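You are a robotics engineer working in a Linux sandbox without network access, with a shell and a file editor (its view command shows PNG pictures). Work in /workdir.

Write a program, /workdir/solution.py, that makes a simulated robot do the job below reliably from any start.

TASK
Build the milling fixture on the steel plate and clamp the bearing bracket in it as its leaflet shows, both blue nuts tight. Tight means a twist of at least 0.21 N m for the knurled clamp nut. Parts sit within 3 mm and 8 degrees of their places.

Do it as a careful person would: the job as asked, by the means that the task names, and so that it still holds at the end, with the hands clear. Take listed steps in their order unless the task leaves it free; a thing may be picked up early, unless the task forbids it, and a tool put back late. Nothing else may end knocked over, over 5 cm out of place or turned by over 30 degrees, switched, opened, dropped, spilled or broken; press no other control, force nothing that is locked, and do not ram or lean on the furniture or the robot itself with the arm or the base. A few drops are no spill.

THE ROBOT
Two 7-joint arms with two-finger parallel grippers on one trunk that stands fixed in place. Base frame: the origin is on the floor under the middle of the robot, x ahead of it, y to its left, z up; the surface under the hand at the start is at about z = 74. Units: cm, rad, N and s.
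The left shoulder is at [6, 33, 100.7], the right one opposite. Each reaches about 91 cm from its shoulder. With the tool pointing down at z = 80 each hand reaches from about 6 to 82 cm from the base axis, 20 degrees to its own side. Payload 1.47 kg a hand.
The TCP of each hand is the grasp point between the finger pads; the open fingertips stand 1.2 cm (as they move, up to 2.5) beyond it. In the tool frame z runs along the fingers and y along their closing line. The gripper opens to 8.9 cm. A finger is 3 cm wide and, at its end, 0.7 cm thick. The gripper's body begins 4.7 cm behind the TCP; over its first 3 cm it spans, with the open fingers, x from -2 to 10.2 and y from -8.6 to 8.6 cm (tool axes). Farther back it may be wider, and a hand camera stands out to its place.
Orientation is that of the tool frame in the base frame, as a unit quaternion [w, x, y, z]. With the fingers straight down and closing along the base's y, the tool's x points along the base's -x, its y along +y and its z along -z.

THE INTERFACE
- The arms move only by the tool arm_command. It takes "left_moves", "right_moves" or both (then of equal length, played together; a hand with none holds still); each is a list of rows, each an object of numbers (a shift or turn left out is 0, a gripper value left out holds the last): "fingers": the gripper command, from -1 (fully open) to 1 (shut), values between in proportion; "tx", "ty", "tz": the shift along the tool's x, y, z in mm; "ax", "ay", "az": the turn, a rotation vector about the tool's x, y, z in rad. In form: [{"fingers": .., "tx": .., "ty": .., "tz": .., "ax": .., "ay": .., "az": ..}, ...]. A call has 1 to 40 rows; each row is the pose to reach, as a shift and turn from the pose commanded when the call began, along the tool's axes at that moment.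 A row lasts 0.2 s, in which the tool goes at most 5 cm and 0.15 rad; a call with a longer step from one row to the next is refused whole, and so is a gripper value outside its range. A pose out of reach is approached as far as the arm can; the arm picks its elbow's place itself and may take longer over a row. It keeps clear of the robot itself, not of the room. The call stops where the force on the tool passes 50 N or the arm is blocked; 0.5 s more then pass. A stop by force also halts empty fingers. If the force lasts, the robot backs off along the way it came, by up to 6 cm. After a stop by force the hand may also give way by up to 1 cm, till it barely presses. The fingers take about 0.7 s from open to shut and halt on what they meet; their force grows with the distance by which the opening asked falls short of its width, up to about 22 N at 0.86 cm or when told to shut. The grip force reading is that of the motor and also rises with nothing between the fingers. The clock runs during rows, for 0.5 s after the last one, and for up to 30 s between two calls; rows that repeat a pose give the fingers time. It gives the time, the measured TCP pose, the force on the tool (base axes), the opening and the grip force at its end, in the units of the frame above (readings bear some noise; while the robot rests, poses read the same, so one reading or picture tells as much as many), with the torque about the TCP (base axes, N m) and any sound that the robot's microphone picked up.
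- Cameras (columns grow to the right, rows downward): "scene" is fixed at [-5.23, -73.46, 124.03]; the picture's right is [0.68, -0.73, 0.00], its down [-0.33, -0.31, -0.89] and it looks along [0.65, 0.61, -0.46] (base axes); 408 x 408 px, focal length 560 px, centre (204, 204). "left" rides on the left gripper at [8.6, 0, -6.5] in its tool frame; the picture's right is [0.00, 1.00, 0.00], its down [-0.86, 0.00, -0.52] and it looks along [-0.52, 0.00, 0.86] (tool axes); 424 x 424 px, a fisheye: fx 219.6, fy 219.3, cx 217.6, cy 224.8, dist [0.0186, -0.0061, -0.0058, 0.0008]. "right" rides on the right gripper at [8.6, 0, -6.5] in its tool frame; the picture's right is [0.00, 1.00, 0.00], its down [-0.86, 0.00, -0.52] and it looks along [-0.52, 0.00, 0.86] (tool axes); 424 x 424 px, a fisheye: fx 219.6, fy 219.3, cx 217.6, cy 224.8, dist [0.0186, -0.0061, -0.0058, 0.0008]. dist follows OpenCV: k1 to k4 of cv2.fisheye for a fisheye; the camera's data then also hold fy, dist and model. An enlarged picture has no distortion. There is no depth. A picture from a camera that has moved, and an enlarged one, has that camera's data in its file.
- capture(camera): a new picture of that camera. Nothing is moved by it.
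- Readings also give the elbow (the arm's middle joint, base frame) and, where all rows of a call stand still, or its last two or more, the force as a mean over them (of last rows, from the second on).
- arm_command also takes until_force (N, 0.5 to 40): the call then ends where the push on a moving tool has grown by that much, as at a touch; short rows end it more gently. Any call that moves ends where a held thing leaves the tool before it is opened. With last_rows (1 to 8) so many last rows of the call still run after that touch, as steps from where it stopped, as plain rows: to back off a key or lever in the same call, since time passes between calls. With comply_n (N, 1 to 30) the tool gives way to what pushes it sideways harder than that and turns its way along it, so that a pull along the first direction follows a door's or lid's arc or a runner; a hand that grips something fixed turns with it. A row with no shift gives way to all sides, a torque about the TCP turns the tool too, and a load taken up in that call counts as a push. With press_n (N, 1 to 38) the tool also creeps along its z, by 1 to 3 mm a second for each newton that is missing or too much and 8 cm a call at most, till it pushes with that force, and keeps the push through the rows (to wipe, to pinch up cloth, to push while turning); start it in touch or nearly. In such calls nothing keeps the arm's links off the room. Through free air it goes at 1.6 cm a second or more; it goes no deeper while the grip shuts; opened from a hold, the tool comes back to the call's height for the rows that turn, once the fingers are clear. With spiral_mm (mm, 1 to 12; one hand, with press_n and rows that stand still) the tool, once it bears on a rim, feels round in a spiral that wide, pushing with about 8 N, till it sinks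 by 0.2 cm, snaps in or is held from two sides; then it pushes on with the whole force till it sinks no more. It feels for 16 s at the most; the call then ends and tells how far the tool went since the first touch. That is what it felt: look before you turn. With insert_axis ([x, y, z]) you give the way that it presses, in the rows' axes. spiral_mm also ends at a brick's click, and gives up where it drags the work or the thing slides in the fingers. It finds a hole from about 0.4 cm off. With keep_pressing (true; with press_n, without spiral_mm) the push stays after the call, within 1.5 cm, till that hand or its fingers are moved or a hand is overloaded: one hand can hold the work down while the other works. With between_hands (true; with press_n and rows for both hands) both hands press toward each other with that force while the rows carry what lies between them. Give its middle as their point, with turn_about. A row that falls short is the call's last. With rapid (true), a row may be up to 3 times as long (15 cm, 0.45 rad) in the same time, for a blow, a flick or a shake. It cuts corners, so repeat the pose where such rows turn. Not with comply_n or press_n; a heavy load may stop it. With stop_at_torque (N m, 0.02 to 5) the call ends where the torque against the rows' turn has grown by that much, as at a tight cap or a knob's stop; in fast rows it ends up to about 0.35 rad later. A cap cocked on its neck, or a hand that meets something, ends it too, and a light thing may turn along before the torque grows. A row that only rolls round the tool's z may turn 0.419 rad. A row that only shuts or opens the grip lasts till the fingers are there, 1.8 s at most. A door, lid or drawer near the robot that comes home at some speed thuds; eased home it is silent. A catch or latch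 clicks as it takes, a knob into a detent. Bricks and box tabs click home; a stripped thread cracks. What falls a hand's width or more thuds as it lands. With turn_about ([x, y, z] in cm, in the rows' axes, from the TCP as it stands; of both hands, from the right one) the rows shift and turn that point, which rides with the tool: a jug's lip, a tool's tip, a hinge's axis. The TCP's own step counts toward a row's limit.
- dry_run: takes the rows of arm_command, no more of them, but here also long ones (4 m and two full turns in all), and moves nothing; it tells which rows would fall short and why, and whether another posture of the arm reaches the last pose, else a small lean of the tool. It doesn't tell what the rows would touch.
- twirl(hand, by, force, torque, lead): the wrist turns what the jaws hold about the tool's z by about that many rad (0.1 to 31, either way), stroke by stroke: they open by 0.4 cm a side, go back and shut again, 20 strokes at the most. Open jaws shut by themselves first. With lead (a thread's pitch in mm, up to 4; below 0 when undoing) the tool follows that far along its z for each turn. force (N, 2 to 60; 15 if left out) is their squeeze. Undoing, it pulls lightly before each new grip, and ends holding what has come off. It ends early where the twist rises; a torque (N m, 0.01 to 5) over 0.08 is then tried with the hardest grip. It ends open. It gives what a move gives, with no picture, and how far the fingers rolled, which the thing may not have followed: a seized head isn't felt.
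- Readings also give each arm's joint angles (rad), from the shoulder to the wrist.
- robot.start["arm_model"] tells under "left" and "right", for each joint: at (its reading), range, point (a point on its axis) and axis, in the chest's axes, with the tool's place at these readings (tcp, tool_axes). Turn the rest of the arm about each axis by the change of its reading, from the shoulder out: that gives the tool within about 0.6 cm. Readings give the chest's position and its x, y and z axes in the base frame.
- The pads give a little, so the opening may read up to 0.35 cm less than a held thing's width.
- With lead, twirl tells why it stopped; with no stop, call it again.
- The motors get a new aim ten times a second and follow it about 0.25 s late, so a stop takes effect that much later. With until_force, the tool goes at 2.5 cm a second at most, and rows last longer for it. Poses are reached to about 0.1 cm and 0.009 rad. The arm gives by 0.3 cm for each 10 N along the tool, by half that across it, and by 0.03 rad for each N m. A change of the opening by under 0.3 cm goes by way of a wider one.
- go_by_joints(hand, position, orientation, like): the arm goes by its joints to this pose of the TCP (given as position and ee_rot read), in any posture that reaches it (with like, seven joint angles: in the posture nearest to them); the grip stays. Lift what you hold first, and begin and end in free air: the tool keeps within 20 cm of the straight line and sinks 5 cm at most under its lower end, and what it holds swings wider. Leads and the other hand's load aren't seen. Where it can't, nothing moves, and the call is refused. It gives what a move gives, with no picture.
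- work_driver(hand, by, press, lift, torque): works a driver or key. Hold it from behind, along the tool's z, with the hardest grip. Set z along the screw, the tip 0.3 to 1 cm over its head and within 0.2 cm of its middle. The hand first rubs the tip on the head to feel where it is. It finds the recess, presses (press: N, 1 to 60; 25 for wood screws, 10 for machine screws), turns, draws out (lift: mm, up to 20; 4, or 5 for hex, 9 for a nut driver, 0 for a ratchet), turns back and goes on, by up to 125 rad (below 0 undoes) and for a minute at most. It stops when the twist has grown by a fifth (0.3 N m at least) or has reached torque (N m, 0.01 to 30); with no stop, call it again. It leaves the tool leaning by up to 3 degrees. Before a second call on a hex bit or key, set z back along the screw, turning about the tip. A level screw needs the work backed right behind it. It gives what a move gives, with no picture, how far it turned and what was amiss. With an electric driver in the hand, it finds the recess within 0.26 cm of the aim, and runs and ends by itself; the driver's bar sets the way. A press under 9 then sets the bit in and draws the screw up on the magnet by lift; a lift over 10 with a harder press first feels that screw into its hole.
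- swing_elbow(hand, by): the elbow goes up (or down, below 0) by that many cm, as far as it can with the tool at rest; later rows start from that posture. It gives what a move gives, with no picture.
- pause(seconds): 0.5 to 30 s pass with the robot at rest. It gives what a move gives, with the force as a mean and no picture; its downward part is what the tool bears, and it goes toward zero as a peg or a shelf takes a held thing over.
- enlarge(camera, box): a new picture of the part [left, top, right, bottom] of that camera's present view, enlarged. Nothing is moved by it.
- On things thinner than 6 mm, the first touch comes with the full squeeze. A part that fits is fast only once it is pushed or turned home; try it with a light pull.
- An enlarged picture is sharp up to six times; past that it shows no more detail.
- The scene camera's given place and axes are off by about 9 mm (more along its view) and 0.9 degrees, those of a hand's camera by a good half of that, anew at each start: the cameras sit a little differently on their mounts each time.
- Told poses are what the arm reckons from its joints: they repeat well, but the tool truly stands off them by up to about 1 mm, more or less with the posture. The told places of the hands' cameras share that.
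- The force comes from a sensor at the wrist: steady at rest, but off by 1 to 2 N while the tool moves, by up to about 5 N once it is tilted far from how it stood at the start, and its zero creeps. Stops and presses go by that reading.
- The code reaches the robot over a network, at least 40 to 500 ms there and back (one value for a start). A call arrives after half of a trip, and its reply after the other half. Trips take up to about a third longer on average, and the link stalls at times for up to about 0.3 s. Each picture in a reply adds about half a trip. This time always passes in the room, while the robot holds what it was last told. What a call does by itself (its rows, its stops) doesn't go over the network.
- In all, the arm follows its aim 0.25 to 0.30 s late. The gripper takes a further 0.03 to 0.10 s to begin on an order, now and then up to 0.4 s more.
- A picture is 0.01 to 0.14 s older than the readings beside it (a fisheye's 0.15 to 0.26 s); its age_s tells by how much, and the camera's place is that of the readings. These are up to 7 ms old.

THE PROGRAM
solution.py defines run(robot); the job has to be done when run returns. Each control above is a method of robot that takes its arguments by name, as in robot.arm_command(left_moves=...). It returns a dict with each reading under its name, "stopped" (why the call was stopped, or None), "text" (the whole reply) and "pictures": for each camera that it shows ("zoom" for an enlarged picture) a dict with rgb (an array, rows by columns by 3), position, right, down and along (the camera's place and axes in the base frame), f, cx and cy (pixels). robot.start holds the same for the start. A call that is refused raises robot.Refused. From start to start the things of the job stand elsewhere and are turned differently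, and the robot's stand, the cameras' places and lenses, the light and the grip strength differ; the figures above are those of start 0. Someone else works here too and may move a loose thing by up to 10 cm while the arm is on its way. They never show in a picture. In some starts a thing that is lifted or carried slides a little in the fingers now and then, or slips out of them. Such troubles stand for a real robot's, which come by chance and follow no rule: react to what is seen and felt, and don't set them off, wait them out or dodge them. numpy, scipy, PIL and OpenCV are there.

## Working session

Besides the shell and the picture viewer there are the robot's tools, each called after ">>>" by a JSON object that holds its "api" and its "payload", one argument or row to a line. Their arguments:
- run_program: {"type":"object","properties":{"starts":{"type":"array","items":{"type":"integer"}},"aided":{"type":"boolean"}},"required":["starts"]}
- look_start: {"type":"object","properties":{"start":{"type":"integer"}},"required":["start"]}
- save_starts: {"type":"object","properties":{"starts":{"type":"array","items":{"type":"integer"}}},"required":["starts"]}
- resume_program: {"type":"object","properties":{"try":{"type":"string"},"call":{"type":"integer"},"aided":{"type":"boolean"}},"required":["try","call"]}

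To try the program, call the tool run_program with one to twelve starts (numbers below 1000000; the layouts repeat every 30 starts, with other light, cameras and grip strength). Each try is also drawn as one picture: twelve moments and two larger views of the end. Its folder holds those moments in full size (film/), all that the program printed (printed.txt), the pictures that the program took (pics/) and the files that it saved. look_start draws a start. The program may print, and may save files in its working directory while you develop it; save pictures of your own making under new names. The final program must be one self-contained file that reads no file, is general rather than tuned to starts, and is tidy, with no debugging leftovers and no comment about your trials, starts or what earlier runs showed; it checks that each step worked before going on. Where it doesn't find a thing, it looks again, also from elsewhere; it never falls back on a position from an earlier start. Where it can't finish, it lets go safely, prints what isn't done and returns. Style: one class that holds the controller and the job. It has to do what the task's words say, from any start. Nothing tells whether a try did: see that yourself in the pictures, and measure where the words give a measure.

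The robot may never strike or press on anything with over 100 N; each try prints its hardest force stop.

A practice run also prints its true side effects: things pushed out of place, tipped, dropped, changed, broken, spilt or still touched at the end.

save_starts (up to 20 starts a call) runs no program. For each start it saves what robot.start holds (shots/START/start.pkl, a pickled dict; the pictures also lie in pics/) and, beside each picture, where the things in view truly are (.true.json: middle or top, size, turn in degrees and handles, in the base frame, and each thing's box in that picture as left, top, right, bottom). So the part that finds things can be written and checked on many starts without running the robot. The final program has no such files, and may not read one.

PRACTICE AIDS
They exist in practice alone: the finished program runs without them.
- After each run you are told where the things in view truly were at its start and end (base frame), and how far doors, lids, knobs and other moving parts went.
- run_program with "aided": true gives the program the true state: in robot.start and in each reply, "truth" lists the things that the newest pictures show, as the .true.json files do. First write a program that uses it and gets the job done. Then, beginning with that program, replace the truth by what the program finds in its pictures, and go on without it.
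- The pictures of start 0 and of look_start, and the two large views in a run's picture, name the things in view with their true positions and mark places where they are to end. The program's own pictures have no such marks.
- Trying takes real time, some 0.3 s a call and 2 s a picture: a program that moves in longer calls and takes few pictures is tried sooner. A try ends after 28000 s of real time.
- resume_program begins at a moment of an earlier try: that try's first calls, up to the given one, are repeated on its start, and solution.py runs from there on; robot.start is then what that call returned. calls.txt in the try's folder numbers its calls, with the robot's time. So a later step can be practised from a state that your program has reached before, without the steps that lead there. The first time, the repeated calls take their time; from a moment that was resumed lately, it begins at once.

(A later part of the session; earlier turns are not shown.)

```bash
cd /workdir; cat dev/src/a_geometry.py
```

```text
"""Builds the milling fixture on the steel plate and clamps the bearing bracket in it.

The hand cameras are calibrated on the plate, and every part is found by fitting a model of its edges to pictures.
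Grasps are chosen against a height map of the bench; a part that cannot go straight to its place is set down and
taken again. Lengths are in cm. A pose is a 4 x 4 matrix; a course is a tool pose as (x, y, z, heading, pitch, roll).
The plate's frame has its origin in the middle of the plate's top, x to the right and y away from the robot.
"""
from contextlib import suppress
from itertools import product
from types import SimpleNamespace as Record

import cv2
import numpy as np
from scipy.spatial.transform import Rotation

cv2.setNumThreads(1)


# ---------------------------------------------------------------- geometry

UP = np.array([0.0, 0.0, 1.0])
TOOL_DOWN = np.diag([1.0, -1.0, -1.0])


def turn(x=0.0, y=0.0, z=0.0):
    return cv2.Rodrigues(np.array([x, y, z], float))[0]


def frame(origin=(0, 0, 0), axes=np.eye(3)):
    pose = np.eye(4)
    pose[:3, :3], pose[:3, 3] = axes, origin
    return pose


def apply(pose, points):
    return np.asarray(points, float) @ pose[:3, :3].T + pose[:3, 3]


def invert(pose):
    return frame(-pose[:3, 3] @ pose[:3, :3], pose[:3, :3].T)


def nudge(step):
    return frame(step[:3], turn(*step[3:]))


def raised(pose, height):
    return frame(height * UP) @ pose


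def apart(a, b):
    return np.linalg.norm(a[:3, 3] - b[:3, 3])


def slant(pose):
    return np.arccos(np.clip(pose[2, 2], -1, 1))


def tool_pose(course):
    return frame(course[:3], turn(z=course[3]) @ turn(y=-course[4]) @ turn(x=course[5]) @ TOOL_DOWN)


def course_of(tool, near_heading):
    heading, pitch, roll = Rotation.from_matrix(tool[:3, :3] @ TOOL_DOWN).as_euler("ZYX")
    heading += 2 * np.pi * round((near_heading - heading) / (2 * np.pi))
    return np.r_[tool[:3, 3], heading, -pitch, roll]


def subdivide(courses, shift, angle):
    """The courses after the first, with enough between them that no step is longer than shift or angle."""
    steps = []
    for a, b in zip(courses, courses[1:]):
        heading, pitch, roll = np.abs(b - a)[3:]
        count = np.ceil(max(np.linalg.norm((b - a)[:3]) / shift, np.hypot(heading + roll, pitch) / angle, 1))
        steps += list(np.linspace(a, b, int(count) + 1)[1:])
    return steps


def lattice(*axes):
    return np.array(list(product(*axes)), float)


def spaced(low, high, spacing):
    return np.linspace(low, high, int(np.ceil((high - low) / spacing - 1e-6)) + 1)


def box_skin(xs, ys, zs, spacing):
    points = lattice(*(spaced(*sorted(limits), spacing) for limits in (xs, ys, zs)))
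    return points[((points == points.min(0)) | (points == points.max(0))).any(1)]


def leanings(degrees, count):
    """Axes tilted by each of the angles, toward up to count sides."""
    return [turn(z=side) @ turn(y=tilt) for tilt in np.radians(degrees)
            for side in np.linspace(0, 2 * np.pi, max(1, round(count * np.sin(tilt))), endpoint=False)]


# ---------------------------------------------------------------- shapes
# A shape has edges (points with their tangents), convex pieces and a test for what lies inside it.
# A turned shape also has flanks: its profile, from which the outline for any eye is worked out.

def ring(centre, radius, spacing):
    angle = np.linspace(0, 2 * np.pi, max(8, int(2 * np.pi * radius / spacing)), endpoint=False)
    cos, sin, zero = np.cos(angle), np.sin(angle), np.zeros_like(angle)
    return np.c_[centre + radius * np.c_[cos, sin, zero], -sin, cos, zero]


def line(start, end, spacing):
    way = np.subtract(end, start)
    length = np.linalg.norm(way)
    count = max(1, round(length / spacing))
    share = (np.arange(count)[:, None] + 0.5) / count
    return np.c_[start + share * way, np.tile(way / length, (count, 1))]


def turned(profile, bore=0.0, spacing=0.12):
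    """A shape from (radius, height) pairs listed upward."""
    radii, heights = np.array(profile, float).T
    rings = [ring((0, 0, z), r, spacing) for r, z in profile]
    bores = [ring((0, 0, z), bore, spacing) for z in heights[[0, -1]] if bore]
    flanks = [line((r0, 0, z0), (r1, 0, z1), spacing)
              for (r0, z0), (r1, z1) in zip(profile, profile[1:]) if z1 - z0 > 0.2]

    def inside(points):
        radius = np.hypot(points[..., 0], points[..., 1])
        return (radius >= bore) & (radius < np.interp(points[..., 2], heights, radii, 0, 0))

    return Record(edges=np.vstack(rings + bores), flanks=np.vstack(flanks), inside=inside,
                  pieces=[np.vstack(pair)[:, :3] for pair in zip(rings, rings[1:])])


def blocks(prisms, holes, spacing=0.2):
    """A shape from prisms (anticlockwise x, z corners; half width) and rims of holes (x, y, z, radius)."""
    edges = [ring(hole[:3], hole[3], 0.6 * spacing) for hole in holes]
    walls = []
    for corners, half in prisms:
        planes = [(0, 1, 0, half), (0, -1, 0, half)]
        for (x0, z0), (x1, z1) in zip(corners, corners[1:] + corners[:1]):
            edges += [line((x0, y, z0), (x1, y, z1), spacing) for y in (-half, half)]
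            edges.append(line((x0, -half, z0), (x0, half, z0), spacing))
            planes.append((z0 - z1, 0, x1 - x0, x0 * z1 - x1 * z0))
        walls.append(np.array(planes))

    def inside(points):
        flat = points.reshape(-1, 3).T
        return np.any([(planes[:, :3] @ flat > -planes[:, 3:]).all(0) for planes in walls], 0).reshape(points.shape[:-1])

    return Record(edges=np.vstack(edges), flanks=None, inside=inside,
                  pieces=[np.array([(x, y, z) for x, z in corners for y in (-half, half)]) for corners, half in prisms])


def columns(places, radius, *heights):
    return [np.vstack([ring((x, y, z), radius, 0.1)[:, :3] for z in heights]) for x, y in places]


def rectangle(half, bottom, top):
    return [(-half, bottom), (half, bottom), (half, top), (-half, top)]


def edges_facing(shape, eye):
    """The edges and outlines of a shape that show from an eye in the shape's own frame."""
    edges = shape.edges
    if shape.flanks is not None:
        r, z, dr, dz = shape.flanks[:, [0, 2, 3, 5]].T
        cos = (r + (eye[2] - z) * dr / dz) / max(np.hypot(*eye[:2]), 1e-6)
        r, z, dr, dz, cos = (a[np.abs(cos) < 1] for a in (r + 0.003, z, dr, dz, cos))
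        for side in (-1, 1):
            angle = np.arctan2(eye[1], eye[0]) + side * np.arccos(cos)
            x, y = np.cos(angle), np.sin(angle)
            edges = np.vstack([edges, np.c_[r * x, r * y, z, dr * x, dr * y, dz]])
    rays = eye - edges[:, :3]
    rays /= np.linalg.norm(rays, axis=1, keepdims=True)
    steps = 0.05 + 4.5 * np.linspace(0, 1, 16) ** 2
    return edges[~shape.inside(edges[:, None, :3] + rays[:, None] * steps[:, None]).any(1)]


# ---------------------------------------------------------------- the robot

SHOULDERS = {"right": np.array([6, -33, 100.7]), "left": np.array([6, 33, 100.7])}
PARKED = {"right": np.array([45, -56, 100, -0.53, 0, 0]), "left": np.array([45, 56, 100, 0.53, 0, 0])}
ELBOW_UP = [-0.53, 0.1, 0, 1.9, 0, 1.3, 0]
FULL_OPENING, FINGER_PLAY = 8.88, 1.05
WRIST_LENGTH, WRIST_OFFSET, ARM_LENGTH = 24.7, 7.6, 64.4
CAMERA = frame((8.6, 0, -6.5), turn(y=-0.545) @ turn(z=np.pi / 2))


def fingertip(width):
    """How far the fingertips stand beyond the TCP at this opening."""
    return np.sqrt(5.5 ** 2 - (width / 2 - 0.9) ** 2) - 3.0


def finger_boxes(width):
    tip, face = fingertip(width), width / 2
    return [box for side in (-1, 1) for box in (
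        ((-1.5, 1.5), (side * face, side * (face + 0.7)), (tip - 4.0, tip)),
        ((-0.8, 0.8), (side * (face + 0.7), side * (face + 1.25)), (tip - 4.5, tip - 0.9)))]


def hand_points(width):
    """Points on the fingers, and sparser ones on the rest of the hand, in the tool's frame."""
    tip = fingertip(width)
    fingers = np.vstack([box_skin(*box, 0.55) for box in finger_boxes(width)])
    fingers[(np.abs(fingers[:, 0]) == 1.5) & (fingers[:, 2] == tip)] *= [0.92, 1, 1 - 0.12 / tip]
    span = min(8.6, 5.2 + width / 2)
    body = np.vstack([box_skin((-1.3, 1.3), (-span, span), (tip - 7.1, tip - 4.5), 1.35),
                      box_skin((-3.3, 3.3), (-4.9, 4.9), (-12, -4.7), 2.5),
                      box_skin((-5.6, -2.5), (-1.8, 1.8), (-13, -7.3), 1.9),
                      box_skin((4.5, 9.6), (-2, 2), (-8, -5.6), 2.1),
                      lattice([11.4], (-2, 0, 2), (-8.6, -10.5)),
                      lattice((-4, 0, 4), (-4, 0, 4), (-16, -22, -28))])
    return fingers, body


def arm_strain(hand, tools, swing_limit=2.6, slack=0.0):
    """A cost for each tool pose that grows toward the limits of the arm, and is infinite beyond them."""
    pointing = tools[:, :3, 2]
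    wrist = tools[:, :3, 3] - WRIST_LENGTH * pointing - SHOULDERS[hand]
    along = (wrist * pointing).sum(1)
    across = np.linalg.norm(wrist - along[:, None] * pointing, axis=1)
    stretch = np.hypot(across - WRIST_OFFSET, along)
    swing = np.arccos(np.clip((wrist * tools[:, :3, 0]).sum(1) / across, -1, 1))
    tilt = np.arccos(np.clip(-pointing[:, 2], -1, 1))
    possible = (stretch < ARM_LENGTH + slack) & (wrist[:, 0] > 12) & (across > 15) & (swing <= swing_limit) & (tilt < 1.2 + slack)
    return np.where(possible, 1.2 * tilt ** 2 + 0.05 * swing ** 3 + 0.8 * np.exp(stretch - ARM_LENGTH), np.inf)


# ---------------------------------------------------------------- the kit

PLATE_TOP = 76.8
TABLE, BOARD, RACK = -2.8, -2.0, -0.4
TABLE_FRONT, TABLE_SIDE = -24.1, 44
STUDS, STUD_TOP, NUT_HEIGHT = [(-7.4, 0), (7.4, 0)], 5.1, 5.02
PAD_HOLES = [(-4, 1.7), (-4, -1.7), (4, 0)]
PIN_HOLES = [(1.2, 1.8), (-1.2, -1.8)]
POST_HOLES = [(-10.6, 0), (10.6, 0)]
PLATE_HOLES = PAD_HOLES + PIN_HOLES + POST_HOLES + list(product((-10.6, -4, 4, 10.6), (-5, 5)))
WASHER_PEGS = [(18, -7), (23.5, -7)]
PLATE = blocks([(rectangle(12.75, BOARD, 0), 6.76)], [(x, y, 0, 0.555) for x, y in PLATE_HOLES], 0.35)
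PLATE.edges = PLATE.edges[PLATE.edges[:, 2] > -1e-6]
BOARD_BLOCK = lattice((-33.8, 33.8), (-19.8, 9.8), (TABLE, BOARD))
RACK_BLOCK = lattice((-31.5, -17.5), (-11.5, 4.5), (BOARD, RACK))
RACK_HOLES = list(product((-29.4, -24.4, -19.4), (2.4, -3.6, -9.6)))
LABEL_BLOCK = lattice((-5.2, 5.2), (-7, -5.3), (BOARD, 0))
LETTERING = lattice((-6.6, 6.6), (-19.4, -17.4), [BOARD])
NEXT_BENCH = lattice((-66, -47), (-25, 45), (TABLE, 3))
PEGS = columns(WASHER_PEGS, 0.7, BOARD, -1.2)
UPRIGHTS = PEGS + columns(STUDS, 0.4, 0, STUD_TOP) + columns(STUDS, 0.75, 0, 0.7)
HOLES = columns(PLATE_HOLES, 0.7, 0) + columns(RACK_HOLES, 0.7, RACK)
ACROSS, ALONG, END_TO_END = (0, 0, 0), (0, 0, np.pi / 2), (np.pi / 2, 0, 0)


def list_grasps(shape, faces):
    """Tool poses in a part's frame that hold it by one of its pairs of faces (width, facing, x range, z range)."""
    grasps = []
    for width, facing, xs, zs in faces:
        contact = lattice(spaced(*xs, 0.1), [0], spaced(*zs, 0.1))
        middle = contact.mean(0)
        share = 0.1 if shape.flanks is not None else 0.006
        hand = np.vstack(hand_points(width + 0.2))
        pitches = [0] if facing == END_TO_END else np.radians(np.arange(-180, 180, 10))
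        for pitch, aside, depth in product(pitches, (0, -0.6, 0.6, -1.1, 1.1), (0.15, 0.35, 0.55, 0.8, 1.1)):
            axes = turn(y=-pitch) @ TOOL_DOWN
            tool = frame(middle - axes @ [aside, 0, fingertip(width) - depth], axes)
            x, _, z = apply(invert(tool), contact).T
            cover = np.clip(np.minimum(1.5 - np.abs(x), fingertip(width) - z) / 0.5, 0, 1).sum() * share
            tool = frame(axes=turn(*facing)) @ tool
            if cover > 0.4 * min(zs[1] - zs[0], 1.2) and not shape.inside(apply(tool, hand)).any():
                grasps.append((tool, width, 0.6 / min(cover, 1.4) + 0.35 * abs(aside) + (width > 7)))
    return Record(**dict(zip(("tools", "widths", "costs"), map(np.array, zip(*grasps)))))


def spins(count):
    return np.array([frame(axes=turn(z=2 * np.pi * i / count)) for i in range(count)])


def kind_of_part(name, shape, colour, area, faces, places, entry, turns, alike=None, gap=0.0, stroke=0.0):
    """area: what it covers from above; places: (x, y, z, heading) on the plate; entry: how far above its place it
    first meets its mate; turns: the attitudes in which it may be found; alike: the turns of it that serve as well,
    unless it is round; gap: how far above its place it is let go; stroke: how far the hand has to turn it there."""
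    points = np.vstack(shape.pieces)
    return Record(name=name, shape=shape, colour=colour, area=area, grasps=list_grasps(shape, faces), entry=entry,
                  places=[frame(place[:3], turn(z=place[3])) for place in places], turns=turns, gap=gap, stroke=stroke,
                  round=alike is None, alike=spins(24) if alike is None else np.array(alike), points=points,
                  skin=shape.edges[::len(shape.edges) // 90, :3], radius=np.linalg.norm(points, axis=1).max())


def make_kit():
    """The kinds of part, in the order of the leaflet."""
    def peg(length, profile):
        return turned([(r, z - length / 2) for r, z in [(0.35, 0), (0.5, 0.15), (0.5, 1.2)] + profile])

    def at(holes, height):
        return [(x, y, height, 0) for x, y in holes]

    def round_faces(length, *belts):
        return [(width, ACROSS, (0, 0), zs) for width, zs in belts] + [(length, END_TO_END, (0, 0), (-0.25, 0.25))]

    def rolled(headings, rolls):
        leans = [turn(x=roll) for roll in (0, 0.35, -0.35, np.pi, *rolls)] + [turn(y=0.3), turn(y=-0.3)]
        return [turn(z=heading) @ lean for heading in np.radians(headings) for lean in leans]

    tumbled = leanings((0, 75, 90, 105, 180), 24)
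    pad = peg(2.6, [(0.9, 1.2), (0.9, 2.5), (0.8, 2.6)])
    pin = peg(4.3, [(0.75, 1.2), (0.75, 2.4), (0.49, 2.4), (0.49, 3.82), (0.28, 4.3)])
    post = peg(4.3, [(1.0, 1.2), (1.0, 3.52), (0.4, 3.52), (0.4, 3.98), (0.27, 4.3)])
    bracket = blocks([(rectangle(5.2, -1.7, -0.78), 2.8), (rectangle(2.79, -0.78, 1.7), 0.96)],
                     [(x, y, -0.78, 0.56) for x, y in PIN_HOLES] + [(x, 0, 1.7, 0.48) for x in (-1.6, 0, 1.6)])
    strap = blocks([([(-3.95, -0.6), (3.95, -0.6), (3.95, -0.1), (2.28, 0.6), (-3.95, 0.6)], 1.2)],
                   lattice((-2.88, 0.35), [0], (-0.6, 0.6), [0.49]))
    washer = turned([(1.08, -0.3), (1.08, 0.3)], 0.49, 0.08)
    nut = turned([(1.0, -0.9), (1.0, -0.41), (1.44, -0.28), (1.44, 0.76), (1.36, 0.9)], 0.41)
    quarter = np.pi / 2
    return [
        kind_of_part("rest pad", pad, "gold", 2.5, round_faces(2.6, (1.8, (-0.1, 1.2)), (1.0, (-1.15, -0.15))),
                     at(PAD_HOLES, 0.1), 1.2, tumbled),
        kind_of_part("locating pin", pin, "steel", 1.0,
                     round_faces(4.3, (1.5, (-0.95, 0.25)), (1.0, (0.3, 1.6)), (1.0, (-2.0, -1.0))),
                     at(PIN_HOLES, 0.95), 1.2, tumbled),
        kind_of_part("heel post", post, "red", 3.0, round_faces(4.3, (2.0, (-0.95, 1.35)), (1.0, (-2.0, -1.0))),
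                     at(POST_HOLES, 0.95), 1.2, tumbled),
        kind_of_part("bearing bracket", bracket, "steel", 50,
                     [(1.92, ACROSS, (-2.7, 2.7), (-0.3, 1.7)), (5.58, ALONG, (-0.9, 0.9), (-0.3, 1.7))],
                     [(0, 0, 3.1, 0)], 1.7, rolled(range(0, 180, 6), (2.2, -2.2)), alike=spins(2)),
        kind_of_part("clamping strap", strap, "black", 17,
                     [(width, (0, 0, heading + back), xs, (-0.6, 0.6)) for back in (0, np.pi)
                      for width, heading, xs in ((2.4, 0, (-2.0, 2.0)), (7.9, quarter, (-1.2, 1.2)))],
                     [(-7.75, 0, 2.92, 0), (7.75, 0, 2.92, np.pi)], 2.8, rolled(range(0, 360, 8), (quarter, -quarter)),
                     alike=[frame(axes=turn(x=roll)) for roll in (0, 0.06, -0.06, 0.12, -0.12)]),
        kind_of_part("thick washer", washer, "steel", 3.0, [(2.15, ACROSS, (0, 0), (-0.3, 0.3))], at(STUDS, 3.82), 1.6,
                     leanings((0, 25, 55, 90), 16), gap=0.5),
        kind_of_part("clamp nut", nut, "blue", 5.0, round_faces(1.8, (2.9, (-0.3, 0.8))), at(STUDS, NUT_HEIGHT), 1.0,
                     leanings((0, 28, 60, 90, 120, 180), 16), stroke=1.55)]
```

```bash
cd /workdir; cat dev/src/b_vision.py
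```

```text
# ---------------------------------------------------------------- pictures

CHANCE, COLOUR_WEIGHT = 0.2, 0.3


def red_patches(rgb):
    """For each pixel, how deep it lies in a reddish patch, and how deep the middle of that patch lies."""
    red, green, blue = np.moveaxis(rgb + 4, -1, 0)
    mask = np.uint8((red > 1.25 * green) & (blue > 0.78 * green))
    count, patch = cv2.connectedComponents(mask)
    depth = np.minimum(cv2.distanceTransform(mask, cv2.DIST_L2, 3), 999)
    deepest = np.zeros(count, np.float32)
    np.maximum.at(deepest, patch[::3, ::3], depth[::3, ::3])
    return np.dstack([depth, deepest[patch]])


def on_rag(patches, scale):
    """Whether these samples of the red patches are of the rag, which is wider than any part and may hide one."""
    return (patches[..., 0] > 0.08 * scale) & (patches[..., 1] > 1.4 * scale)


def make_view(picture, tool, width, mount, white):
    """A picture with its camera's pose and its field of edge directions, scaled by the picture's own noise."""
    rgb = picture["rgb"]
    smooth = cv2.GaussianBlur(rgb.astype(np.float32), (0, 0), 1.1)
    gx, gy = (cv2.Sobel(smooth, -1, *order, scale=1 / 8) for order in ((1, 0), (0, 1)))
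    xx, yy, xy = ((a * b).sum(2) for a, b in ((gx, gx), (gy, gy), (gx, gy)))
    noise = np.float32(np.percentile((xx + yy)[::3, ::3], 35) + 0.03)
    u, _, vt = np.linalg.svd(np.array([picture["right"], picture["down"], picture["along"]]).T)
    told = frame(picture["position"], u @ vt)
    balanced = smooth / np.float32(white)
    return Record(rgb=balanced, grain=np.dstack([xx - yy, 2 * xy]) / noise, patches=red_patches(balanced), told=told,
                  pose=told @ mount, f=picture["f"], centre=np.array([picture["cx"], picture["cy"]]) - 0.5,
                  tool=tool, width=width)


def to_pixels(view, points, camera=None):
    camera = view.pose if camera is None else camera
    local = (points - camera[:3, 3]) @ camera[:3, :3]
    return view.centre + view.f * local[..., :2] / np.maximum(local[..., 2:], 0.1)


def sample(image, pixels):
    return cv2.remap(image, pixels.astype(np.float32), None, cv2.INTER_LINEAR)


def overhead(view, middle, radius, size=480):
    """The view as if its camera looked straight down, cut to what lies within radius of a point."""
    pose = frame(view.pose[:3, 3], TOOL_DOWN)
    x, y, depth = apply(invert(pose), middle)
    f = size * depth / (2 * radius)
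    centre = size / 2 - f * np.array([x, y]) / depth
    rays = np.dstack([*((np.mgrid[:size, :size][::-1] - centre[:, None, None] + 0.5) / f), np.ones((size, size))])
    pixels = to_pixels(view, apply(pose, 50 * rays)).astype(np.float32)
    picture = dict(rgb=cv2.remap(view.rgb, pixels, None, cv2.INTER_LINEAR, borderMode=cv2.BORDER_REFLECT), f=f, cx=centre[0],
                   cy=centre[1], position=pose[:3, 3], right=pose[:3, 0], down=pose[:3, 1], along=pose[:3, 2])
    return make_view(picture, view.tool, view.width, np.eye(4), np.ones(3))


def colour_mask(view, colour):
    red, green, blue = np.moveaxis(view.rgb + 4, -1, 0)
    redness, blueness = np.log(red / green), np.log(blue / green)
    neutral = (redness > -0.13) & (redness < 0.13) & (blueness > -0.2) & (blueness < 0.22)
    dark = (green < 0.68 * np.median(green)) & (blueness > 0.01)
    yellow = blueness < np.interp(green, (200, 250), (-0.42, -0.12))
    return {"gold": yellow & (redness < 0.5), "red": redness > 0.5, "blue": blueness > 0.25,
            "black": neutral & dark, "steel": neutral & ~dark, "grey": neutral, "glare": neutral & (green > 225)}[colour]


def silhouette(view, pieces, grow=0):
    mask = np.zeros(view.rgb.shape[:2], np.uint8)
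    for piece in pieces:
        cv2.fillConvexPoly(mask, cv2.convexHull(np.clip(to_pixels(view, piece), -9999, 9999).astype(np.int32)), 1)
    return cv2.dilate(mask, np.ones((2 * grow + 1,) * 2, np.uint8)) > 0


def behind_fingers(view, points):
    local = apply(invert(view.tool), np.vstack([points, view.pose[:3, 3]]))
    starts, rays = local[:-1, None], local[-1] - local[:-1, None] + 1e-9
    boxes = np.sort(finger_boxes(view.width + 0.1)) + [[-0.15, 0.15], [0, 0], [-3, 0.15]]
    crossings = np.sort((boxes - starts[..., None]) / rays[..., None])
    return (np.maximum(crossings[..., 0].max(2), 0) < np.minimum(crossings[..., 1].min(2), 1)).any(1)


def outline(view, shape, pose):
    """The visible edge points of a shape, with their pixels and their normals in the picture."""
    edges = edges_facing(shape, apply(invert(pose), view.pose[:3, 3]))
    points = apply(pose, edges[:, :3])
    pixels = to_pixels(view, points)
    along = to_pixels(view, apply(pose, edges[:, :3] + 0.01 * edges[:, 3:])) - pixels
    length = np.linalg.norm(along, axis=1) + 1e-9
    keep = (pixels > 4).all(1) & (pixels < np.array(view.rgb.shape[1::-1]) - 5).all(1)
    keep &= (length > 0.3 * np.median(length)) & ~behind_fingers(view, points)
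    return edges[keep, :3], pixels[keep], along[keep, ::-1] * [-1, 1] / length[keep, None]


def match(view, shape, pose, reach):
    """For each edge point of the shape, the likeliest edge of the picture within reach of it."""
    points, pixels, normals = outline(view, shape, pose)
    scale = view.f / apart(pose, view.pose)
    offset = weight = hidden = np.zeros(0, bool)
    if len(points):
        hidden = on_rag(sample(view.patches, pixels[None])[0], scale)
        span = max(2.5, reach * scale)
        steps = np.arange(-int(span) - 1, int(span) + 2)
        grain = sample(view.grain, pixels[:, None] + steps[:, None] * normals[:, None])
        nx, ny = normals.T[..., None]
        edge = np.sqrt(np.maximum(grain[..., 0] * (nx * nx - ny * ny) + grain[..., 1] * 2 * nx * ny, 0))
        low, mid, high = edge[:, :-2], edge[:, 1:-1], edge[:, 2:]
        clear = mid ** 2 / (mid ** 2 + 16) * ((mid > low) & (mid >= high))
        best = np.argmax(clear * mid ** 0.25 * np.exp(-(steps[1:-1] / span) ** 2), 1)
        low, mid, high, weight = (a[np.arange(len(best)), best] for a in (low, mid, high, clear))
        offset = steps[best + 1] + np.clip(0.5 * (high - low) / np.maximum(2 * mid - low - high, 1e-6), -0.5, 0.5)
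    return Record(view=view, points=points, found=pixels + offset[:, None] * normals, normals=normals,
                  weight=weight * ~hidden, offset=offset, scale=scale, hidden=hidden)


def misfit(matched, pose, camera=None):
    pixels = to_pixels(matched.view, apply(pose, matched.points), camera)
    return ((pixels - matched.found) * matched.normals).sum(1) / matched.scale


def solve(residuals, start, weight, tolerance, spread):
    """One step of robust least squares, for unknowns that are expected within spread of zero."""
    errors = residuals(start)
    slope = np.array([(residuals(start + step) - errors) / 1e-4 for step in 1e-4 * np.eye(len(start))]).T
    prior = np.diag(1 / np.square(spread))
    step = np.zeros(len(start))
    for _ in range(3):
        trust = weight / (1 + ((errors + slope @ step) / tolerance) ** 2) ** 2 / (2 * tolerance) ** 2
        step = -np.linalg.solve(slope.T @ (trust[:, None] * slope) + prior, slope.T @ (trust * errors) + prior @ start)
    return start + step


def fit(views, shape, pose, spread, reaches=(0.25, 0.2, 0.12, 0.08, 0.05), axes=np.eye(3)):
    """The nearby pose that suits one or two views best. spread: the likely shifts along and turns about the axes.
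    Two views may disagree by a small shift, as the arm knows its own place only so well."""
    pivot = frame(pose[:3, 3], axes)
    local = invert(pivot) @ pose
    sides = np.arange(len(views)) - (len(views) - 1) / 2

    def poses(values):
        return [frame(side * values[6:]) @ pivot @ nudge(values[:6]) @ local for side in sides]

    step = np.zeros(9)
    for reach in reaches:
        found = [match(view, shape, seen, reach) for view, seen in zip(views, poses(step))]
        step = solve(lambda values: np.concatenate(list(map(misfit, found, poses(values)))), step,
                     np.concatenate([m.weight for m in found]), max(reach / 2, 1.2 / found[0].scale), [*spread, 0.03, 0.03, 0.03])
    return pivot @ nudge(step[:6]) @ local


def support(views, shape, pose):
    """For each edge point in each view, from 0 to 1, how well the picture bears it out."""
    found = [match(view, shape, pose if len(views) == 1 else fit([view], shape, pose, [0.05] * 3 + [1e-4] * 3, (0.12, 0.07)), 0.05)
             for view in views]
    return np.concatenate([m.weight * np.exp(-0.5 * (m.offset / max(1.2, 0.03 * m.scale)) ** 2) + CHANCE * m.hidden
                           for m in found] + [[0]])


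def painted(view, colour):
    """Where the view shows what may be a part of this colour."""
    shades = {"gold": ("gold", "glare"), "steel": ("grey",), "black": ("grey",)}.get(colour, (colour,))
    return np.any([colour_mask(view, shade) for shade in shades], 0)


def centre_surround(pieces, size, rim):
    """A kernel for the mean within pieces given in pixels, less the mean over a rim round them."""
    inside = np.zeros(size, np.uint8)
    for piece in pieces:
        cv2.fillConvexPoly(inside, cv2.convexHull(np.rint(piece).astype(np.int32)), 1)
    around = cv2.dilate(inside, np.ones((2 * rim + 1,) * 2, np.uint8)) - inside
    return np.float32(inside / max(inside.sum(), 1) - around / max(around.sum(), 1))


def contrast(views, kind, pose):
    """How much more of a part's colour shows within its silhouette than round it."""
    kernels = [centre_surround([to_pixels(view, apply(pose, piece)) for piece in kind.shape.pieces], view.rgb.shape[:2],
                               round(0.35 * view.f / apart(pose, view.pose))) for view in views]
    return np.mean([kernel[painted(view, kind.colour)].sum() for view, kernel in zip(views, kernels)])


def likely_poses(views, shape, middle, turns, shifts, count, detail, weigh=None, colour=None):
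    """The best shift from the middle for each of the turns, best first, by correlating edge directions, and the colour
    if it is given. detail: pixels to a cm; weigh: gives for a turn how plausible each of the shifts is."""
    tables = []
    for view in views:
        shrink = min(1.0, detail * np.linalg.norm(middle - view.pose[:3, 3]) / view.f)
        field = view.grain / (np.linalg.norm(view.grain, axis=2, keepdims=True) + 16)
        if colour:
            field = np.dstack([field, np.float32(painted(view, colour))])
        field = cv2.resize(cv2.GaussianBlur(field, (0, 0), 0.9 / shrink), None, fx=shrink, fy=shrink,
                           interpolation=cv2.INTER_AREA)
        cells = np.rint((to_pixels(view, middle + shifts) + 0.5) * shrink - 0.5).astype(int)
        tables.append((view, shrink, cv2.split(field), *np.clip(cells, 0, np.array(field.shape[1::-1]) - 1).T))
    ranked = []
    for axes in turns:
        score = np.zeros(len(shifts))
        for view, shrink, fields, columns, rows in tables:
            _, pixels, normals = outline(view, shape, frame(middle, axes))
            cells = np.rint((pixels - to_pixels(view, middle)) * shrink).astype(int)
            rim = round(0.35 * detail) if colour else 0
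            half = np.abs(cells).max(initial=1) + rim
            stamp = np.zeros((3, 2 * half + 1, 2 * half + 1), np.float32)
            stamp[:2, cells[:, 1] + half, cells[:, 0] + half] = normals[:, 0] ** 2 - normals[:, 1] ** 2, 2 * normals.prod(1)
            size = np.square(stamp).sum() + 1
            if colour:
                pieces = [(to_pixels(view, middle + piece @ axes.T) - to_pixels(view, middle)) * shrink for piece in shape.pieces]
                stamp[2] = COLOUR_WEIGHT * size * centre_surround([piece + half for piece in pieces], stamp.shape[1:], rim)
            agreement = sum(cv2.filter2D(field, -1, layer, borderType=cv2.BORDER_CONSTANT)
                            for field, layer in zip(fields, stamp))
            score += agreement[rows, columns] / np.sqrt(size)
        score *= weigh(axes) if weigh else 1
        ranked.append((score.max(), frame(middle + shifts[score.argmax()], axes)))
    return [pose for _, pose in sorted(ranked, key=lambda entry: -entry[0])[:count]]


def best_supported(views, shape, poses):
    return max(poses, key=lambda pose: (support(views, shape, pose) - CHANCE).sum())


def locate(view, shape, pose, spread, axes=np.eye(3), turns=((0, 0, 0),)):
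    """Like fit, for one view, but first tries all shifts within three spreads and all the turns about the axes."""
    shifts = lattice(*(spaced(-3 * side, 3 * side, 0.035) for side in spread[:2]), [0]) @ axes.T
    attitudes = [turn(*(axes @ angles)) @ pose[:3, :3] for angles in turns]
    guesses = likely_poses([view], shape, pose[:3, 3], attitudes, shifts, 3, detail=28)
    poses = [fit([view], shape, guess, spread, (0.1, 0.07, 0.05), axes) for guess in guesses]
    return best_supported([view], shape, poses + [fit([view], shape, pose, spread, axes=axes)])


def clarity(views, kind, pose):
    """From 0 to about 1, how well edges and colour show a part of this kind here; 0 where the colour is wrong."""
    pieces = [apply(pose, piece) for piece in kind.shape.pieces]
    coloured = [painted(view, kind.colour)[silhouette(view, pieces)] for view in views]
    if np.concatenate(coloured + [[0]]).mean() < 0.12:
        return 0.0
    return support(views, kind.shape, pose).mean() + COLOUR_WEIGHT * np.clip(contrast(views, kind, pose) - 0.25, 0, 0.4)


def plate_in(view, plate, window, headings=(0,)):
    """The plate's pose by one view of a camera that is not yet calibrated, and how well the view supports it."""
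    shifts = lattice(*[spaced(-window, window, 0.2)] * 2, [0])
    turns = [turn(z=heading) @ plate[:3, :3] for heading in headings]
    guesses = [likely_poses([view], PLATE, plate[:3, 3] + rise * UP, turns, shifts, 1, detail=5)[0] for rise in spaced(-1.6, 1.6, 0.8)]
    poses = [fit([view], PLATE, guess, [2, 2, 2, 0.03, 0.03, 0.1], (0.8, 0.6, 0.5, 0.3, 0.15, 0.08, 0.05)) for guess in guesses]
    pose = best_supported([view], PLATE, poses)
    return pose, support([view], PLATE, pose).mean()


def calibrate(views, plate):
    """From views of the plate by one hand: the plate's pose, and how that hand's camera truly sits."""
    seen = [(view, *plate_in(view, plate, 3.0)) for view in views]
    found = [match(view, PLATE, pose, 0.05) for view, pose, shown in seen if shown > 0.6]
    if len(found) < 3:
        raise RuntimeError("the plate did not show well enough")

    def poses(values):
        return plate @ frame(values[6:9], turn(z=values[9])), nudge(values[:6])

    def residuals(values):
        pose, mount = poses(values)
        return np.concatenate([misfit(m, pose, m.view.told @ mount) for m in found])

    weight = np.concatenate([m.weight * (np.abs(m.offset) < 1.5) for m in found])
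    values = np.zeros(10)
    for tolerance in (3, 0.5, 0.2, 0.2):
        values = solve(residuals, values, 10 * weight * tolerance ** 2, tolerance, [0.5] * 3 + [0.012] * 3 + [2, 2, 0.02, 0.1])
    return poses(values)


# ---------------------------------------------------------------- maps of the bench, in the plate's frame

CELL, MAP_CORNER, MAP_SHAPE = 0.15, np.array([-60.0, -39.0]), (500, 800)
MARGINS = [(0.15, 0.1), (0.45, 0.2), (0.75, 0.4), (1.5, 1.0)]
TALLEST_LOOSE = 2.4


def disc(radius):
    size = 2 * round(radius) + 1
    return cv2.getStructuringElement(cv2.MORPH_ELLIPSE, (size, size))


def map_points(height, stride):
    rows, columns = np.mgrid[:MAP_SHAPE[0]:stride, :MAP_SHAPE[1]:stride]
    return np.dstack([MAP_CORNER[0] + CELL * columns, MAP_CORNER[1] + CELL * rows, np.full(rows.shape, height)])


def map_cells(points):
    cells = np.clip(np.rint((points[..., :2] - MAP_CORNER) / CELL).astype(int), 0, np.array(MAP_SHAPE[::-1]) - 1)
    return cells[..., 1], cells[..., 0]


def with_pieces(heights, pieces):
    heights = heights.copy()
    for piece in pieces:
        mask = np.zeros(MAP_SHAPE, np.uint8)
        cv2.fillConvexPoly(mask, cv2.convexHull(np.int32(map_cells(piece)[::-1]).T.copy()), 1)
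        heights[(mask > 0) & (heights < piece[:, 2].max())] = piece[:, 2].max()
    return heights


def with_margins(heights):
    """The map grown sideways and upward by each of the margins. The last one also clears parts not yet seen."""
    layers = np.array([cv2.dilate(heights, disc(side / CELL)) + above for side, above in MARGINS])
    layers[-1] = np.maximum(layers[-1], TALLEST_LOOSE + 0.6)
    return layers


def collides(layers, tools, points, levels):
    """For each tool pose in the plate's frame, whether any of its points is under the map of that point's level."""
    hits = [np.zeros(0, bool)]
    for first in range(0, len(tools), 400):
        some = tools[first:first + 400]
        moved = points @ some[:, :3, :3].transpose(0, 2, 1) + some[:, None, :3, 3]
        hits.append((moved[..., 2] < layers[(levels, *map_cells(moved))]).any(1))
    return np.concatenate(hits)


def backdrop(views, plate):
    """The heights of the leaflet and the rag behind the board, rising from where the views show their front edges."""
    points = map_points(TABLE, 1)
    heights = np.full(MAP_SHAPE, TABLE, np.float32)
    pixels = [to_pixels(view, apply(plate, points)) for view in views]
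    for colour, slope, tallest in (("grey", 2.4, 27), ("red", 1.5, 3.2)):
        seen = np.any([sample(np.uint8(colour_mask(view, colour)), at) for view, at in zip(views, pixels)], 0)
        seen = np.uint8(seen & (points[..., 1] > 11) & (np.abs(points[..., 0]) < TABLE_SIDE))
        seen = cv2.morphologyEx(cv2.morphologyEx(seen, cv2.MORPH_CLOSE, disc(2)), cv2.MORPH_OPEN, disc(1.6 / CELL))
        depth = CELL * np.cumsum(np.maximum.accumulate(seen), 0)
        heights = np.maximum(heights, TABLE + np.minimum(slope * depth, tallest))
    return heights.astype(np.float32)


def telltale(view, plate, kind, known, thorough):
    """For each pixel, how much it looks like a part of this kind that is none of the known pieces.
    Steel on the plate or the rack shows only by its contrast, which a thorough search heeds."""
    def covered(pieces, grow=3):
        return silhouette(view, [apply(plate, piece) for piece in pieces], grow)

    mask = np.float32(colour_mask(view, kind.colour))
    pale = [PLATE.pieces[0], RACK_BLOCK]
    if kind.colour == "gold":
        mask += 0.45 * colour_mask(view, "glare") * ~covered(pale)
    if kind.colour == "steel":
        grey = view.rgb[..., 1] + 4
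        stark = np.abs(np.log(grey / cv2.medianBlur(np.uint8(grey.clip(0, 255)), 45))) > 0.3
        tops = cv2.erode(np.uint8(covered([block[block[:, 2] > BOARD] for block in pale], 0)), disc(4))
        mask = np.where(covered(pale), np.float32(0.8 * thorough) * stark * tops * ~covered(HOLES + UPRIGHTS), mask)
        mask[covered([LETTERING], 0)] *= 0.3
    fingers = [apply(view.tool, lattice(*box)) for box in finger_boxes(view.width)]
    return mask * ~(silhouette(view, known, 3) | silhouette(view, fingers, 20) | covered([LABEL_BLOCK]))


def sightings(views, plate, kind, known, open_ground, thorough):
    """Places in the plate's frame, likeliest first, where the views show a patch of this kind's colour and size."""
    stride = 2
    points = map_points(-0.6, stride)
    inner, outer = (disc((kind.radius + extra) / CELL / stride).astype(np.float32) for extra in (0, 1.2))
    score, density = np.zeros((2, *points.shape[:2]), np.float32)
    for view in views:
        mask = telltale(view, plate, kind, known, thorough)
        pixels = to_pixels(view, apply(plate, points))
        eye = apply(invert(plate), view.pose[:3, 3])
        below = eye + (points - eye) * (TABLE - eye[2]) / (points[..., 2:] - eye[2])
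        on_table = (below[..., 1] > TABLE_FRONT) & (np.abs(below[..., 0]) < TABLE_SIDE) & open_ground[::stride, ::stride]
        seen = sample(cv2.blur(mask, (3, 3)), pixels) * on_table * (CELL * stride) ** 2 / kind.area
        within, around = (cv2.filter2D(seen, -1, kernel, borderType=cv2.BORDER_CONSTANT) for kernel in (inner, outer))
        central = 1 - 0.3 * np.minimum(np.linalg.norm(pixels / mask.shape[::-1] - 0.5, axis=2), 1)
        alone = np.minimum(within, 1) * within / (2 * around - within + 0.01) * central
        better = alone > score
        score[better] = alone[better]
        density[better] = cv2.GaussianBlur(seen, (0, 0), 0.5 * kind.radius / CELL / stride)[better]
    found = []
    while score.max() > 0.2 and len(found) < 12:
        distance = np.linalg.norm(points - points.reshape(-1, 3)[score.argmax()], axis=2)
        weight = (density * score)[distance < 0.8 * kind.radius] ** 4
        found.append(np.average(points[distance < 0.8 * kind.radius], 0, weight + 1e-30))
        score[distance < kind.radius + 0.8] = 0
    return found
```

```bash
cd /workdir; cat dev/src/z_debug.py; cat dev/st.py; cat dev/sum_cases.py; cat /tmp/sc.py; cat /tmp/t2.py
```

```text
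# ================= DEBUG (development only)
import time as _time, pickle as _pickle, traceback as _tb, functools as _ft
np.set_printoptions(precision=2, suppress=True, linewidth=220)
_log = open("log.txt", "w", buffering=1); _joints = open("joints.txt", "w", buffering=1); _STATE = None; _B = [None]; _n = [0]; _calls = [0]; _truth = {}; _events = []
def L(*a):
    b = _B[0]; print("[%4.0f c%d]" % (b.readings.get("clock", 0), _calls[0]), *a, file=_log)
def short(x):
    b = _B[0]
    if isinstance(x, Record):
        if hasattr(x, "name"): return x.name.split()[-1]
        if hasattr(x, "part"): return "%s %s cost %.1f w%.1f tool %s rest %s" % (short(x.part), x.hand, x.cost, x.width, course_of(x.tool, 0), short(x.rest) if x.rest is not None else "-")
        if hasattr(x, "kind"): return short(x.kind) + short(x.pose)
        return "rec"
    if isinstance(x, np.ndarray) and x.shape == (4, 4): return "%s T%.0f" % (x[:3, 3], np.degrees(slant(x)))
    if isinstance(x, (tuple, float)): return str(np.round(x, 2))
    if isinstance(x, list): return "[%d]" % len(x)
    return str(x)
def overlay(views, shape, pose, tag):
    ims = []
    for v in views:
        im = np.uint8(np.clip(v.rgb[..., ::-1], 0, 255)).copy()
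        for u in outline(v, shape, pose)[1]: cv2.circle(im, (int(u[0] + .5), int(u[1] + .5)), 1, (0, 255, 255), -1)
        im = cv2.resize(im, (360, 360), interpolation=cv2.INTER_AREA); cv2.putText(im, "%d %s" % (_n[0], tag), (3, 14), 0, .5, (255, 255, 255), 1); ims.append(im)
    cv2.imwrite("o%03d_%s.jpg" % (_n[0], tag.split()[0]), np.hstack(ims)); _n[0] += 1
    return _n[0] - 1
def near_truth(kind, pose):
    ts = [t for t in _truth.get("now", []) if t["name"].split()[-1] == kind.name.split()[-1]]
    if not ts: return ""
    t = min(ts, key=lambda t: np.linalg.norm(pose[:3, 3] - t["centre"])); return "err %s trueT%d" % (pose[:3, 3] - t["centre"], t["tilt"])
_where = [""]
_clarity = clarity; _cases = []; _make_view = make_view
def make_view(picture, tool, width, mount, white):
    v = _make_view(picture, tool, width, mount, white); v.raw = dict(key=(list(picture["position"]), picture["f"], picture["cx"]), tool=tool, width=width, mount=mount, white=white); return v
def clarity(views, kind, pose):
    c = _clarity(views, kind, pose); s = support(views, kind.shape, pose).mean()
    n = overlay(views, kind.shape, pose, "%s %s %.2f %.2f" % (_where[-1], short(kind), s, c))
    L("   shows#%d" % n, _where[-1], short(kind), short(pose), "%.2f" % s, "/%.2f" % c, "LOW" if c < 0.42 else "", near_truth(kind, pose))
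    _cases.append(dict(n=n, where=_where[-1], kind=kind.name, pose=pose, views=[v.raw for v in views], plate=_B[0].plate, point=_point[0], truth=_truth.get("now")))
    return c
_point = [None]; _rec = FixtureBuilder.recognise
def _rec2(self, views, kind, point): _point[0] = point; return _rec(self, views, kind, point)
FixtureBuilder.recognise = _rec2
class Spy:
    def __init__(s, r): s.r = r; s.start = r.start; s.Refused = r.Refused
    def __getattr__(s, name):
        def f(**k):
            r = getattr(s.r, name)(**k); _calls[0] += 1; h = _B[0].hand
            if "truth" in r and name in ("enlarge", "capture"): _truth["now"] = r["truth"]
            if h + "_joint angles" in r: print(_calls[0], h, _where[-1], np.array(r[h + "_position"]), np.array(r[h + "_joint angles"]), np.array(r[h + "_elbow"]), file=_joints)
            opts = {a: b for a, b in k.items() if "moves" not in a}
            if name == "dry_run":
                if any("short" in key for key in r): L("   dry:", r["text"][:400].replace("\n", " "), "J", np.array(_B[0].reading("joint angles")))
            elif name != "enlarge" and (opts or r.get("stopped")):
                L("    ", name, opts, "->", np.array(r[h + "_position"]), "F", np.array(r[h + "_force"]), "M", np.array(r[h + "_ft_torque"]), "w", r[h + "_gripper_width"], "g", r[h + "_grasp_force"], "|", str(r.get("stopped"))[:70])
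            odd = {a: b for a, b in r.items() if not a.startswith(("left_", "right_", "chest", "left joints", "right joints", "stopped")) and a not in ("text", "pictures", "clock", "truth")}
            if odd and name not in ("dry_run", "enlarge"): L("   ODD", str(odd)[:260])
            return r
        return f
def _wrap(name):
    f = getattr(FixtureBuilder, name)
    def g(self, *a, **k):
        t = _time.process_time(); _where.append(name)
        try: r = f(self, *a, **k)
        except RuntimeError as e:
            if not hasattr(e, "told"): e.told = 1; L("!!", name, *map(short, a), "RAISED", e); _events.append("%.0f:%s" % (self.readings["clock"], e))
            raise
        finally: _where.pop()
        extra = ""
        if name == "plate_as_seen": extra = "shift %s rot %s" % ((r - self.plate)[:3, 3], 100 * Rotation.from_matrix(r[:3, :3] @ self.plate[:3, :3].T).as_rotvec())
        if name in ("check_hold", "pick") and self.held: extra = "grip %s axis %s w %.2f" % (self.held.grip[:3, 3], self.held.grip[:3, 2], self.reading("gripper_width"))
        if name == "carry": extra = "course %s" % self.commanded[self.hand]
        if name == "aim": extra = "course %s" % course_of(r, 0)
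        if name == "stroke_limits": extra = "nut %s" % a[0].pose[:3, 3]
        if name == "calibrate_camera": extra = "%s %s" % (self.plate[:3, 3], self.mount[self.hand][:3, 3])
        if name == "load": L("    load", r, "w", self.reading("gripper_width"), "h %.2f" % self.commanded[self.hand][3]); return r
        if name == "advance" and not r: return r
        if name == "pick": extra += " F %s" % np.array(self.reading("force"))
        L(name, *map(short, a), "=>", short(r) if r is not None else "", extra, "cpu%.1f" % (_time.process_time() - t))
        if name in ("advance", "prepare", "tighten"): _save(self)
        return r
    setattr(FixtureBuilder, name, g)
def _save(b):
    st = {k: v for k, v in b.__dict__.items() if k not in ("robot", "kit", "parts", "readings", "held", "bench", "floor")}
    st["parts"] = [dict(p.__dict__, kind=b.kit.index(p.kind) if 0 else [k.name for k in b.kit].index(p.kind.name)) for p in b.parts]
    st["held"] = next((i for i, p in enumerate(b.parts) if p is b.held), None); st["calls"] = _calls[0]; st["readings"] = {k: v for k, v in b.readings.items() if k not in ("pictures", "text", "truth")}
    st["backdrop"] = st["backdrop"].astype(np.float16); st["lens"] = {h: dict(p, rgb=p["rgb"][:, :1]) for h, p in b.robot.start["pictures"].items()}
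    import zlib; open("state_%d.z" % _calls[0], "wb").write(zlib.compress(_pickle.dumps(st))); L("saved state", _calls[0])
def _load(robot):
    import zlib, base64
    st = _pickle.loads(zlib.decompress(base64.b64decode(_STATE))); spy = Spy(robot)
    spy.start = dict(st.pop("readings"), **robot.start); spy.start["pictures"] = st.pop("lens"); _calls[0] = st.pop("calls")
    spy.start.setdefault("arm_model", {h: {"axis": [[0, 0, 1]] * 7} for h in SHOULDERS})
    b = FixtureBuilder(spy); held = st.pop("held"); b.__dict__.update(st); b.backdrop = b.backdrop.astype(np.float32)
    b.parts = [Record(**dict(p, kind=b.kit[p["kind"]])) for p in st["parts"]]; b.held = None if held is None else b.parts[held]
    b.prepare = lambda: None
    return b
_main = lambda b: b.build()
for _name in ("find_plate calibrate_camera identify search plan reach_for pick check_hold carry aim set_down plate_as_seen insert feel_in shows_in_place advance prepare "
              "tighten start_thread load final_stroke drag stroke_limits unwind".split()):
    if hasattr(FixtureBuilder, _name): _wrap(_name)
_print = print
def run(robot):
    global print
    b = _load(robot) if _STATE else FixtureBuilder(Spy(robot)); _B[0] = b
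    print = lambda *a, **k: _print(*a, **k) if k or not str(a[0]).startswith("Trying") else None
    try: _main(b)
    except Exception: _print(_tb.format_exc()[-300:]); L(_tb.format_exc())
    _pickle.dump(_cases, open("cases.pkl", "wb"))
    _print("placed", sum(p.placed for p in b.parts), "cpu %.0f" % _time.process_time(), "events", len(_events))
import sys,time; sys.path.insert(0,'/workdir/dev')
from lib import *; import pickle,zlib,glob
class R: start=pickle.load(open('/workdir/shots/0/start.pkl','rb'))
B=FixtureBuilder(R); KIT=B.kit
def load(path):
    st=pickle.loads(zlib.decompress(open(path,'rb').read())); st.pop('lens'); st.pop('calls'); held=st.pop('held')
    B.__dict__.update(st); B.backdrop=B.backdrop.astype(np.float32); B.parts=[Record(**dict(p,kind=KIT[p['kind']])) for p in st['parts']]; B.held=None
def first_state(d): return min(glob.glob(d+'/state_*.z'),key=lambda f:int(f.split('_')[-1][:-2]))
def pitches(k,t): return {h:sorted(set(int(round(np.degrees(np.arctan2(g[0,2],-g[2,2])))) for g in k.grasps.tools[np.isfinite(t[h].costs)])) for h in t}
def diag(part,goal,V=0):
    layers=B.obstacles(part); k=part.kind
    here=B.grasp_tables(part,part.pose,layers); there=B.grasp_tables(part,goal,layers,k.stroke)
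    print(k.name,part.pose[:3,3],part.pose[:3,2],'here',pitches(k,here)); print('  there',pitches(k,there))
    for lying in (0,1):
        for r in B.resting_poses(part)[lying]:
            b=B.grasp_tables(part,r,layers); print('  rest',r[:3,3],r[:3,2],'%.1f %.1f'%(B.link(part,here,b).cost,B.link(part,b,there).cost), pitches(k,b) if V else '')
def show_map(name,layers=None):
    H=B.obstacles()[0] if layers is None else layers[0]
    cv2.imwrite(name,cv2.applyColorMap(cv2.flip(np.uint8(np.clip((H+2.9)*28,0,255)),0),cv2.COLORMAP_TURBO))
import json,os
def pics(d):
    out=[]
    for f in sorted(glob.glob(d+'/pics/*zoom.json')):
        j=json.load(open(f)); j['file']=f[:-5]+'.png'; out.append(j)
    return out
def rgb(j): return cv2.imread(j['file'])[...,::-1].copy()
def survey_views(d):
    joints={int(l.split()[0]):l.split()[1] for l in open(d+'/joints.txt')}; vs=[]
    P=pics(d); k=[i for i,j in enumerate(P) if abs(j['along'][1])<0.45 and j['position'][2]>96 and i>=9][:10]
    for j in [P[i] for i in k]:
        n=int(os.path.basename(j['file']).split('_')[0]); h=joints[max(c for c in joints if c<=n)]
        v=make_view(dict(j,rgb=rgb(j)),np.eye(4),8.88,B.mount[h],B.white[h]); v.tool=v.told@invert(CAMERA); vs.append(v)
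    return vs
def cases(d):
    P={(tuple(j['position']),j['f'],j['cx']):j for j in pics(d)}; C=pickle.load(open(d+'/cases.pkl','rb'))
    for c in C:
        c['k']=[k for k in KIT if k.name==c['kind']][0]
        def views(c=c):
            js=[P[tuple(v['key'][0]),v['key'][1],v['key'][2]] for v in c['views']]
            return [make_view(dict(j,rgb=rgb(j)),v['tool'],v['width'],v['mount'],v['white']) for j,v in zip(js,c['views'])]
        c['get']=views
    return C
def draw(v,sh,p):
    im=np.uint8(np.clip(v.rgb[...,::-1],0,255)).copy()
    if p is not None:
        for u in outline(v,sh,p)[1]: cv2.circle(im,(int(u[0]+.5),int(u[1]+.5)),1,(0,255,255),-1)
    return im
import sys,collections,numpy as np
L=[l.split() for f in sys.argv[1:] for l in open(f)]
for k in sorted({l[2] for l in L}):
    T=[l for l in L if l[2]==k and l[3]=='TRUE']; F=[l for l in L if l[2]==k and l[3]=='FALSE']
    bad=[l for l in T if float(l[6])>0.35 or (min(int(l[8]),180-int(l[8])) if k=='washer' else int(l[8]))>12]; low=[l for l in T if float(l[4])<0.42 and l not in bad]
    print(k,'true',len(T),'median %.2f'%np.median([float(l[4]) for l in T]),'bad',len(bad),'low',len(low),'false',len(F))
    print('  bad',' '.join('%s#%s(%s e%s)'%(l[0][-3:],l[1],l[4],l[6]) for l in bad)); print('  low',' '.join('%s#%s(%s)'%(l[0][-3:],l[1],l[4]) for l in low))
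    print('  false',' '.join('%s#%s(%s)'%(l[0][-3:],l[1],l[4]) for l in sorted(F,key=lambda l:-float(l[4]))[:7]))
import sys,numpy as np
L=[l.split() for f in sys.argv[1:] for l in open(f)]
for k in sorted({l[2] for l in L}):
    for tf in ('TRUE','FALSE'):
        A=[(float(l[4]),float(l[-3]),l[0][-3:]+'#'+l[1]) for l in L if l[2]==k and l[3]==tf]
        A.sort(key=lambda a:(a[0]+0.25*max(a[1],0))*(1 if tf=='TRUE' else -1))
        print(k,tf,' '.join('%s(%.2f,%.2f)'%(a[2],a[0],a[1]) for a in A[:7]))
import sys; sys.path.insert(0,'/workdir/dev')
from st import *
for d,st,pl in (('014_start130',338,0),('014_start126',478,1)):
    load('/workdir/runs/%s/state_%d.z'%(d,st)); k=KIT[4]; place=k.places[pl]
    step=B.plan(k,place); part=step.part
    part.grip=invert(step.grasp); part.width=step.width; B.hand=step.hand; B.held=part; B.readings[B.hand+'_gripper_width']=2.4
    start=B.commanded[B.hand]=B.course_to(raised(step.tool,2.5)); end=B.course_to(raised(step.target,3.6)); print(start,end,B.route(end))
    points=np.vstack([*hand_points(2.4),apply(part.grip,k.skin)]); layers=B.obstacles(part)
    for inward, lift in product((0, 7), (0, 3, 5, 8, 12)):
        height = min(start[2], end[2]) + lift
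        tops = [np.r_[course[:2], max(course[2], height), course[3:]] for course in (start, end)]
        pulled = [top - np.r_[turn(z=B.bearing(top[:3])) @ [inward, 0, 0], 0, 0, 0] for top in tops]
        across = [tops[0], *(pulled if inward else []), tops[1]]
        tools = np.array([tool_pose(course) for course in subdivide([tops[0], *across], 1.5, 0.1)])
        strain = arm_strain(B.hand, tools, swing_limit=np.pi, slack=0.3); col=collides(layers, invert(B.plate) @ tools, points, 3)
        print(inward,lift,''.join('.SCB'[int(a)+2*int(b)] for a,b in zip(~np.isfinite(strain),col)))
```

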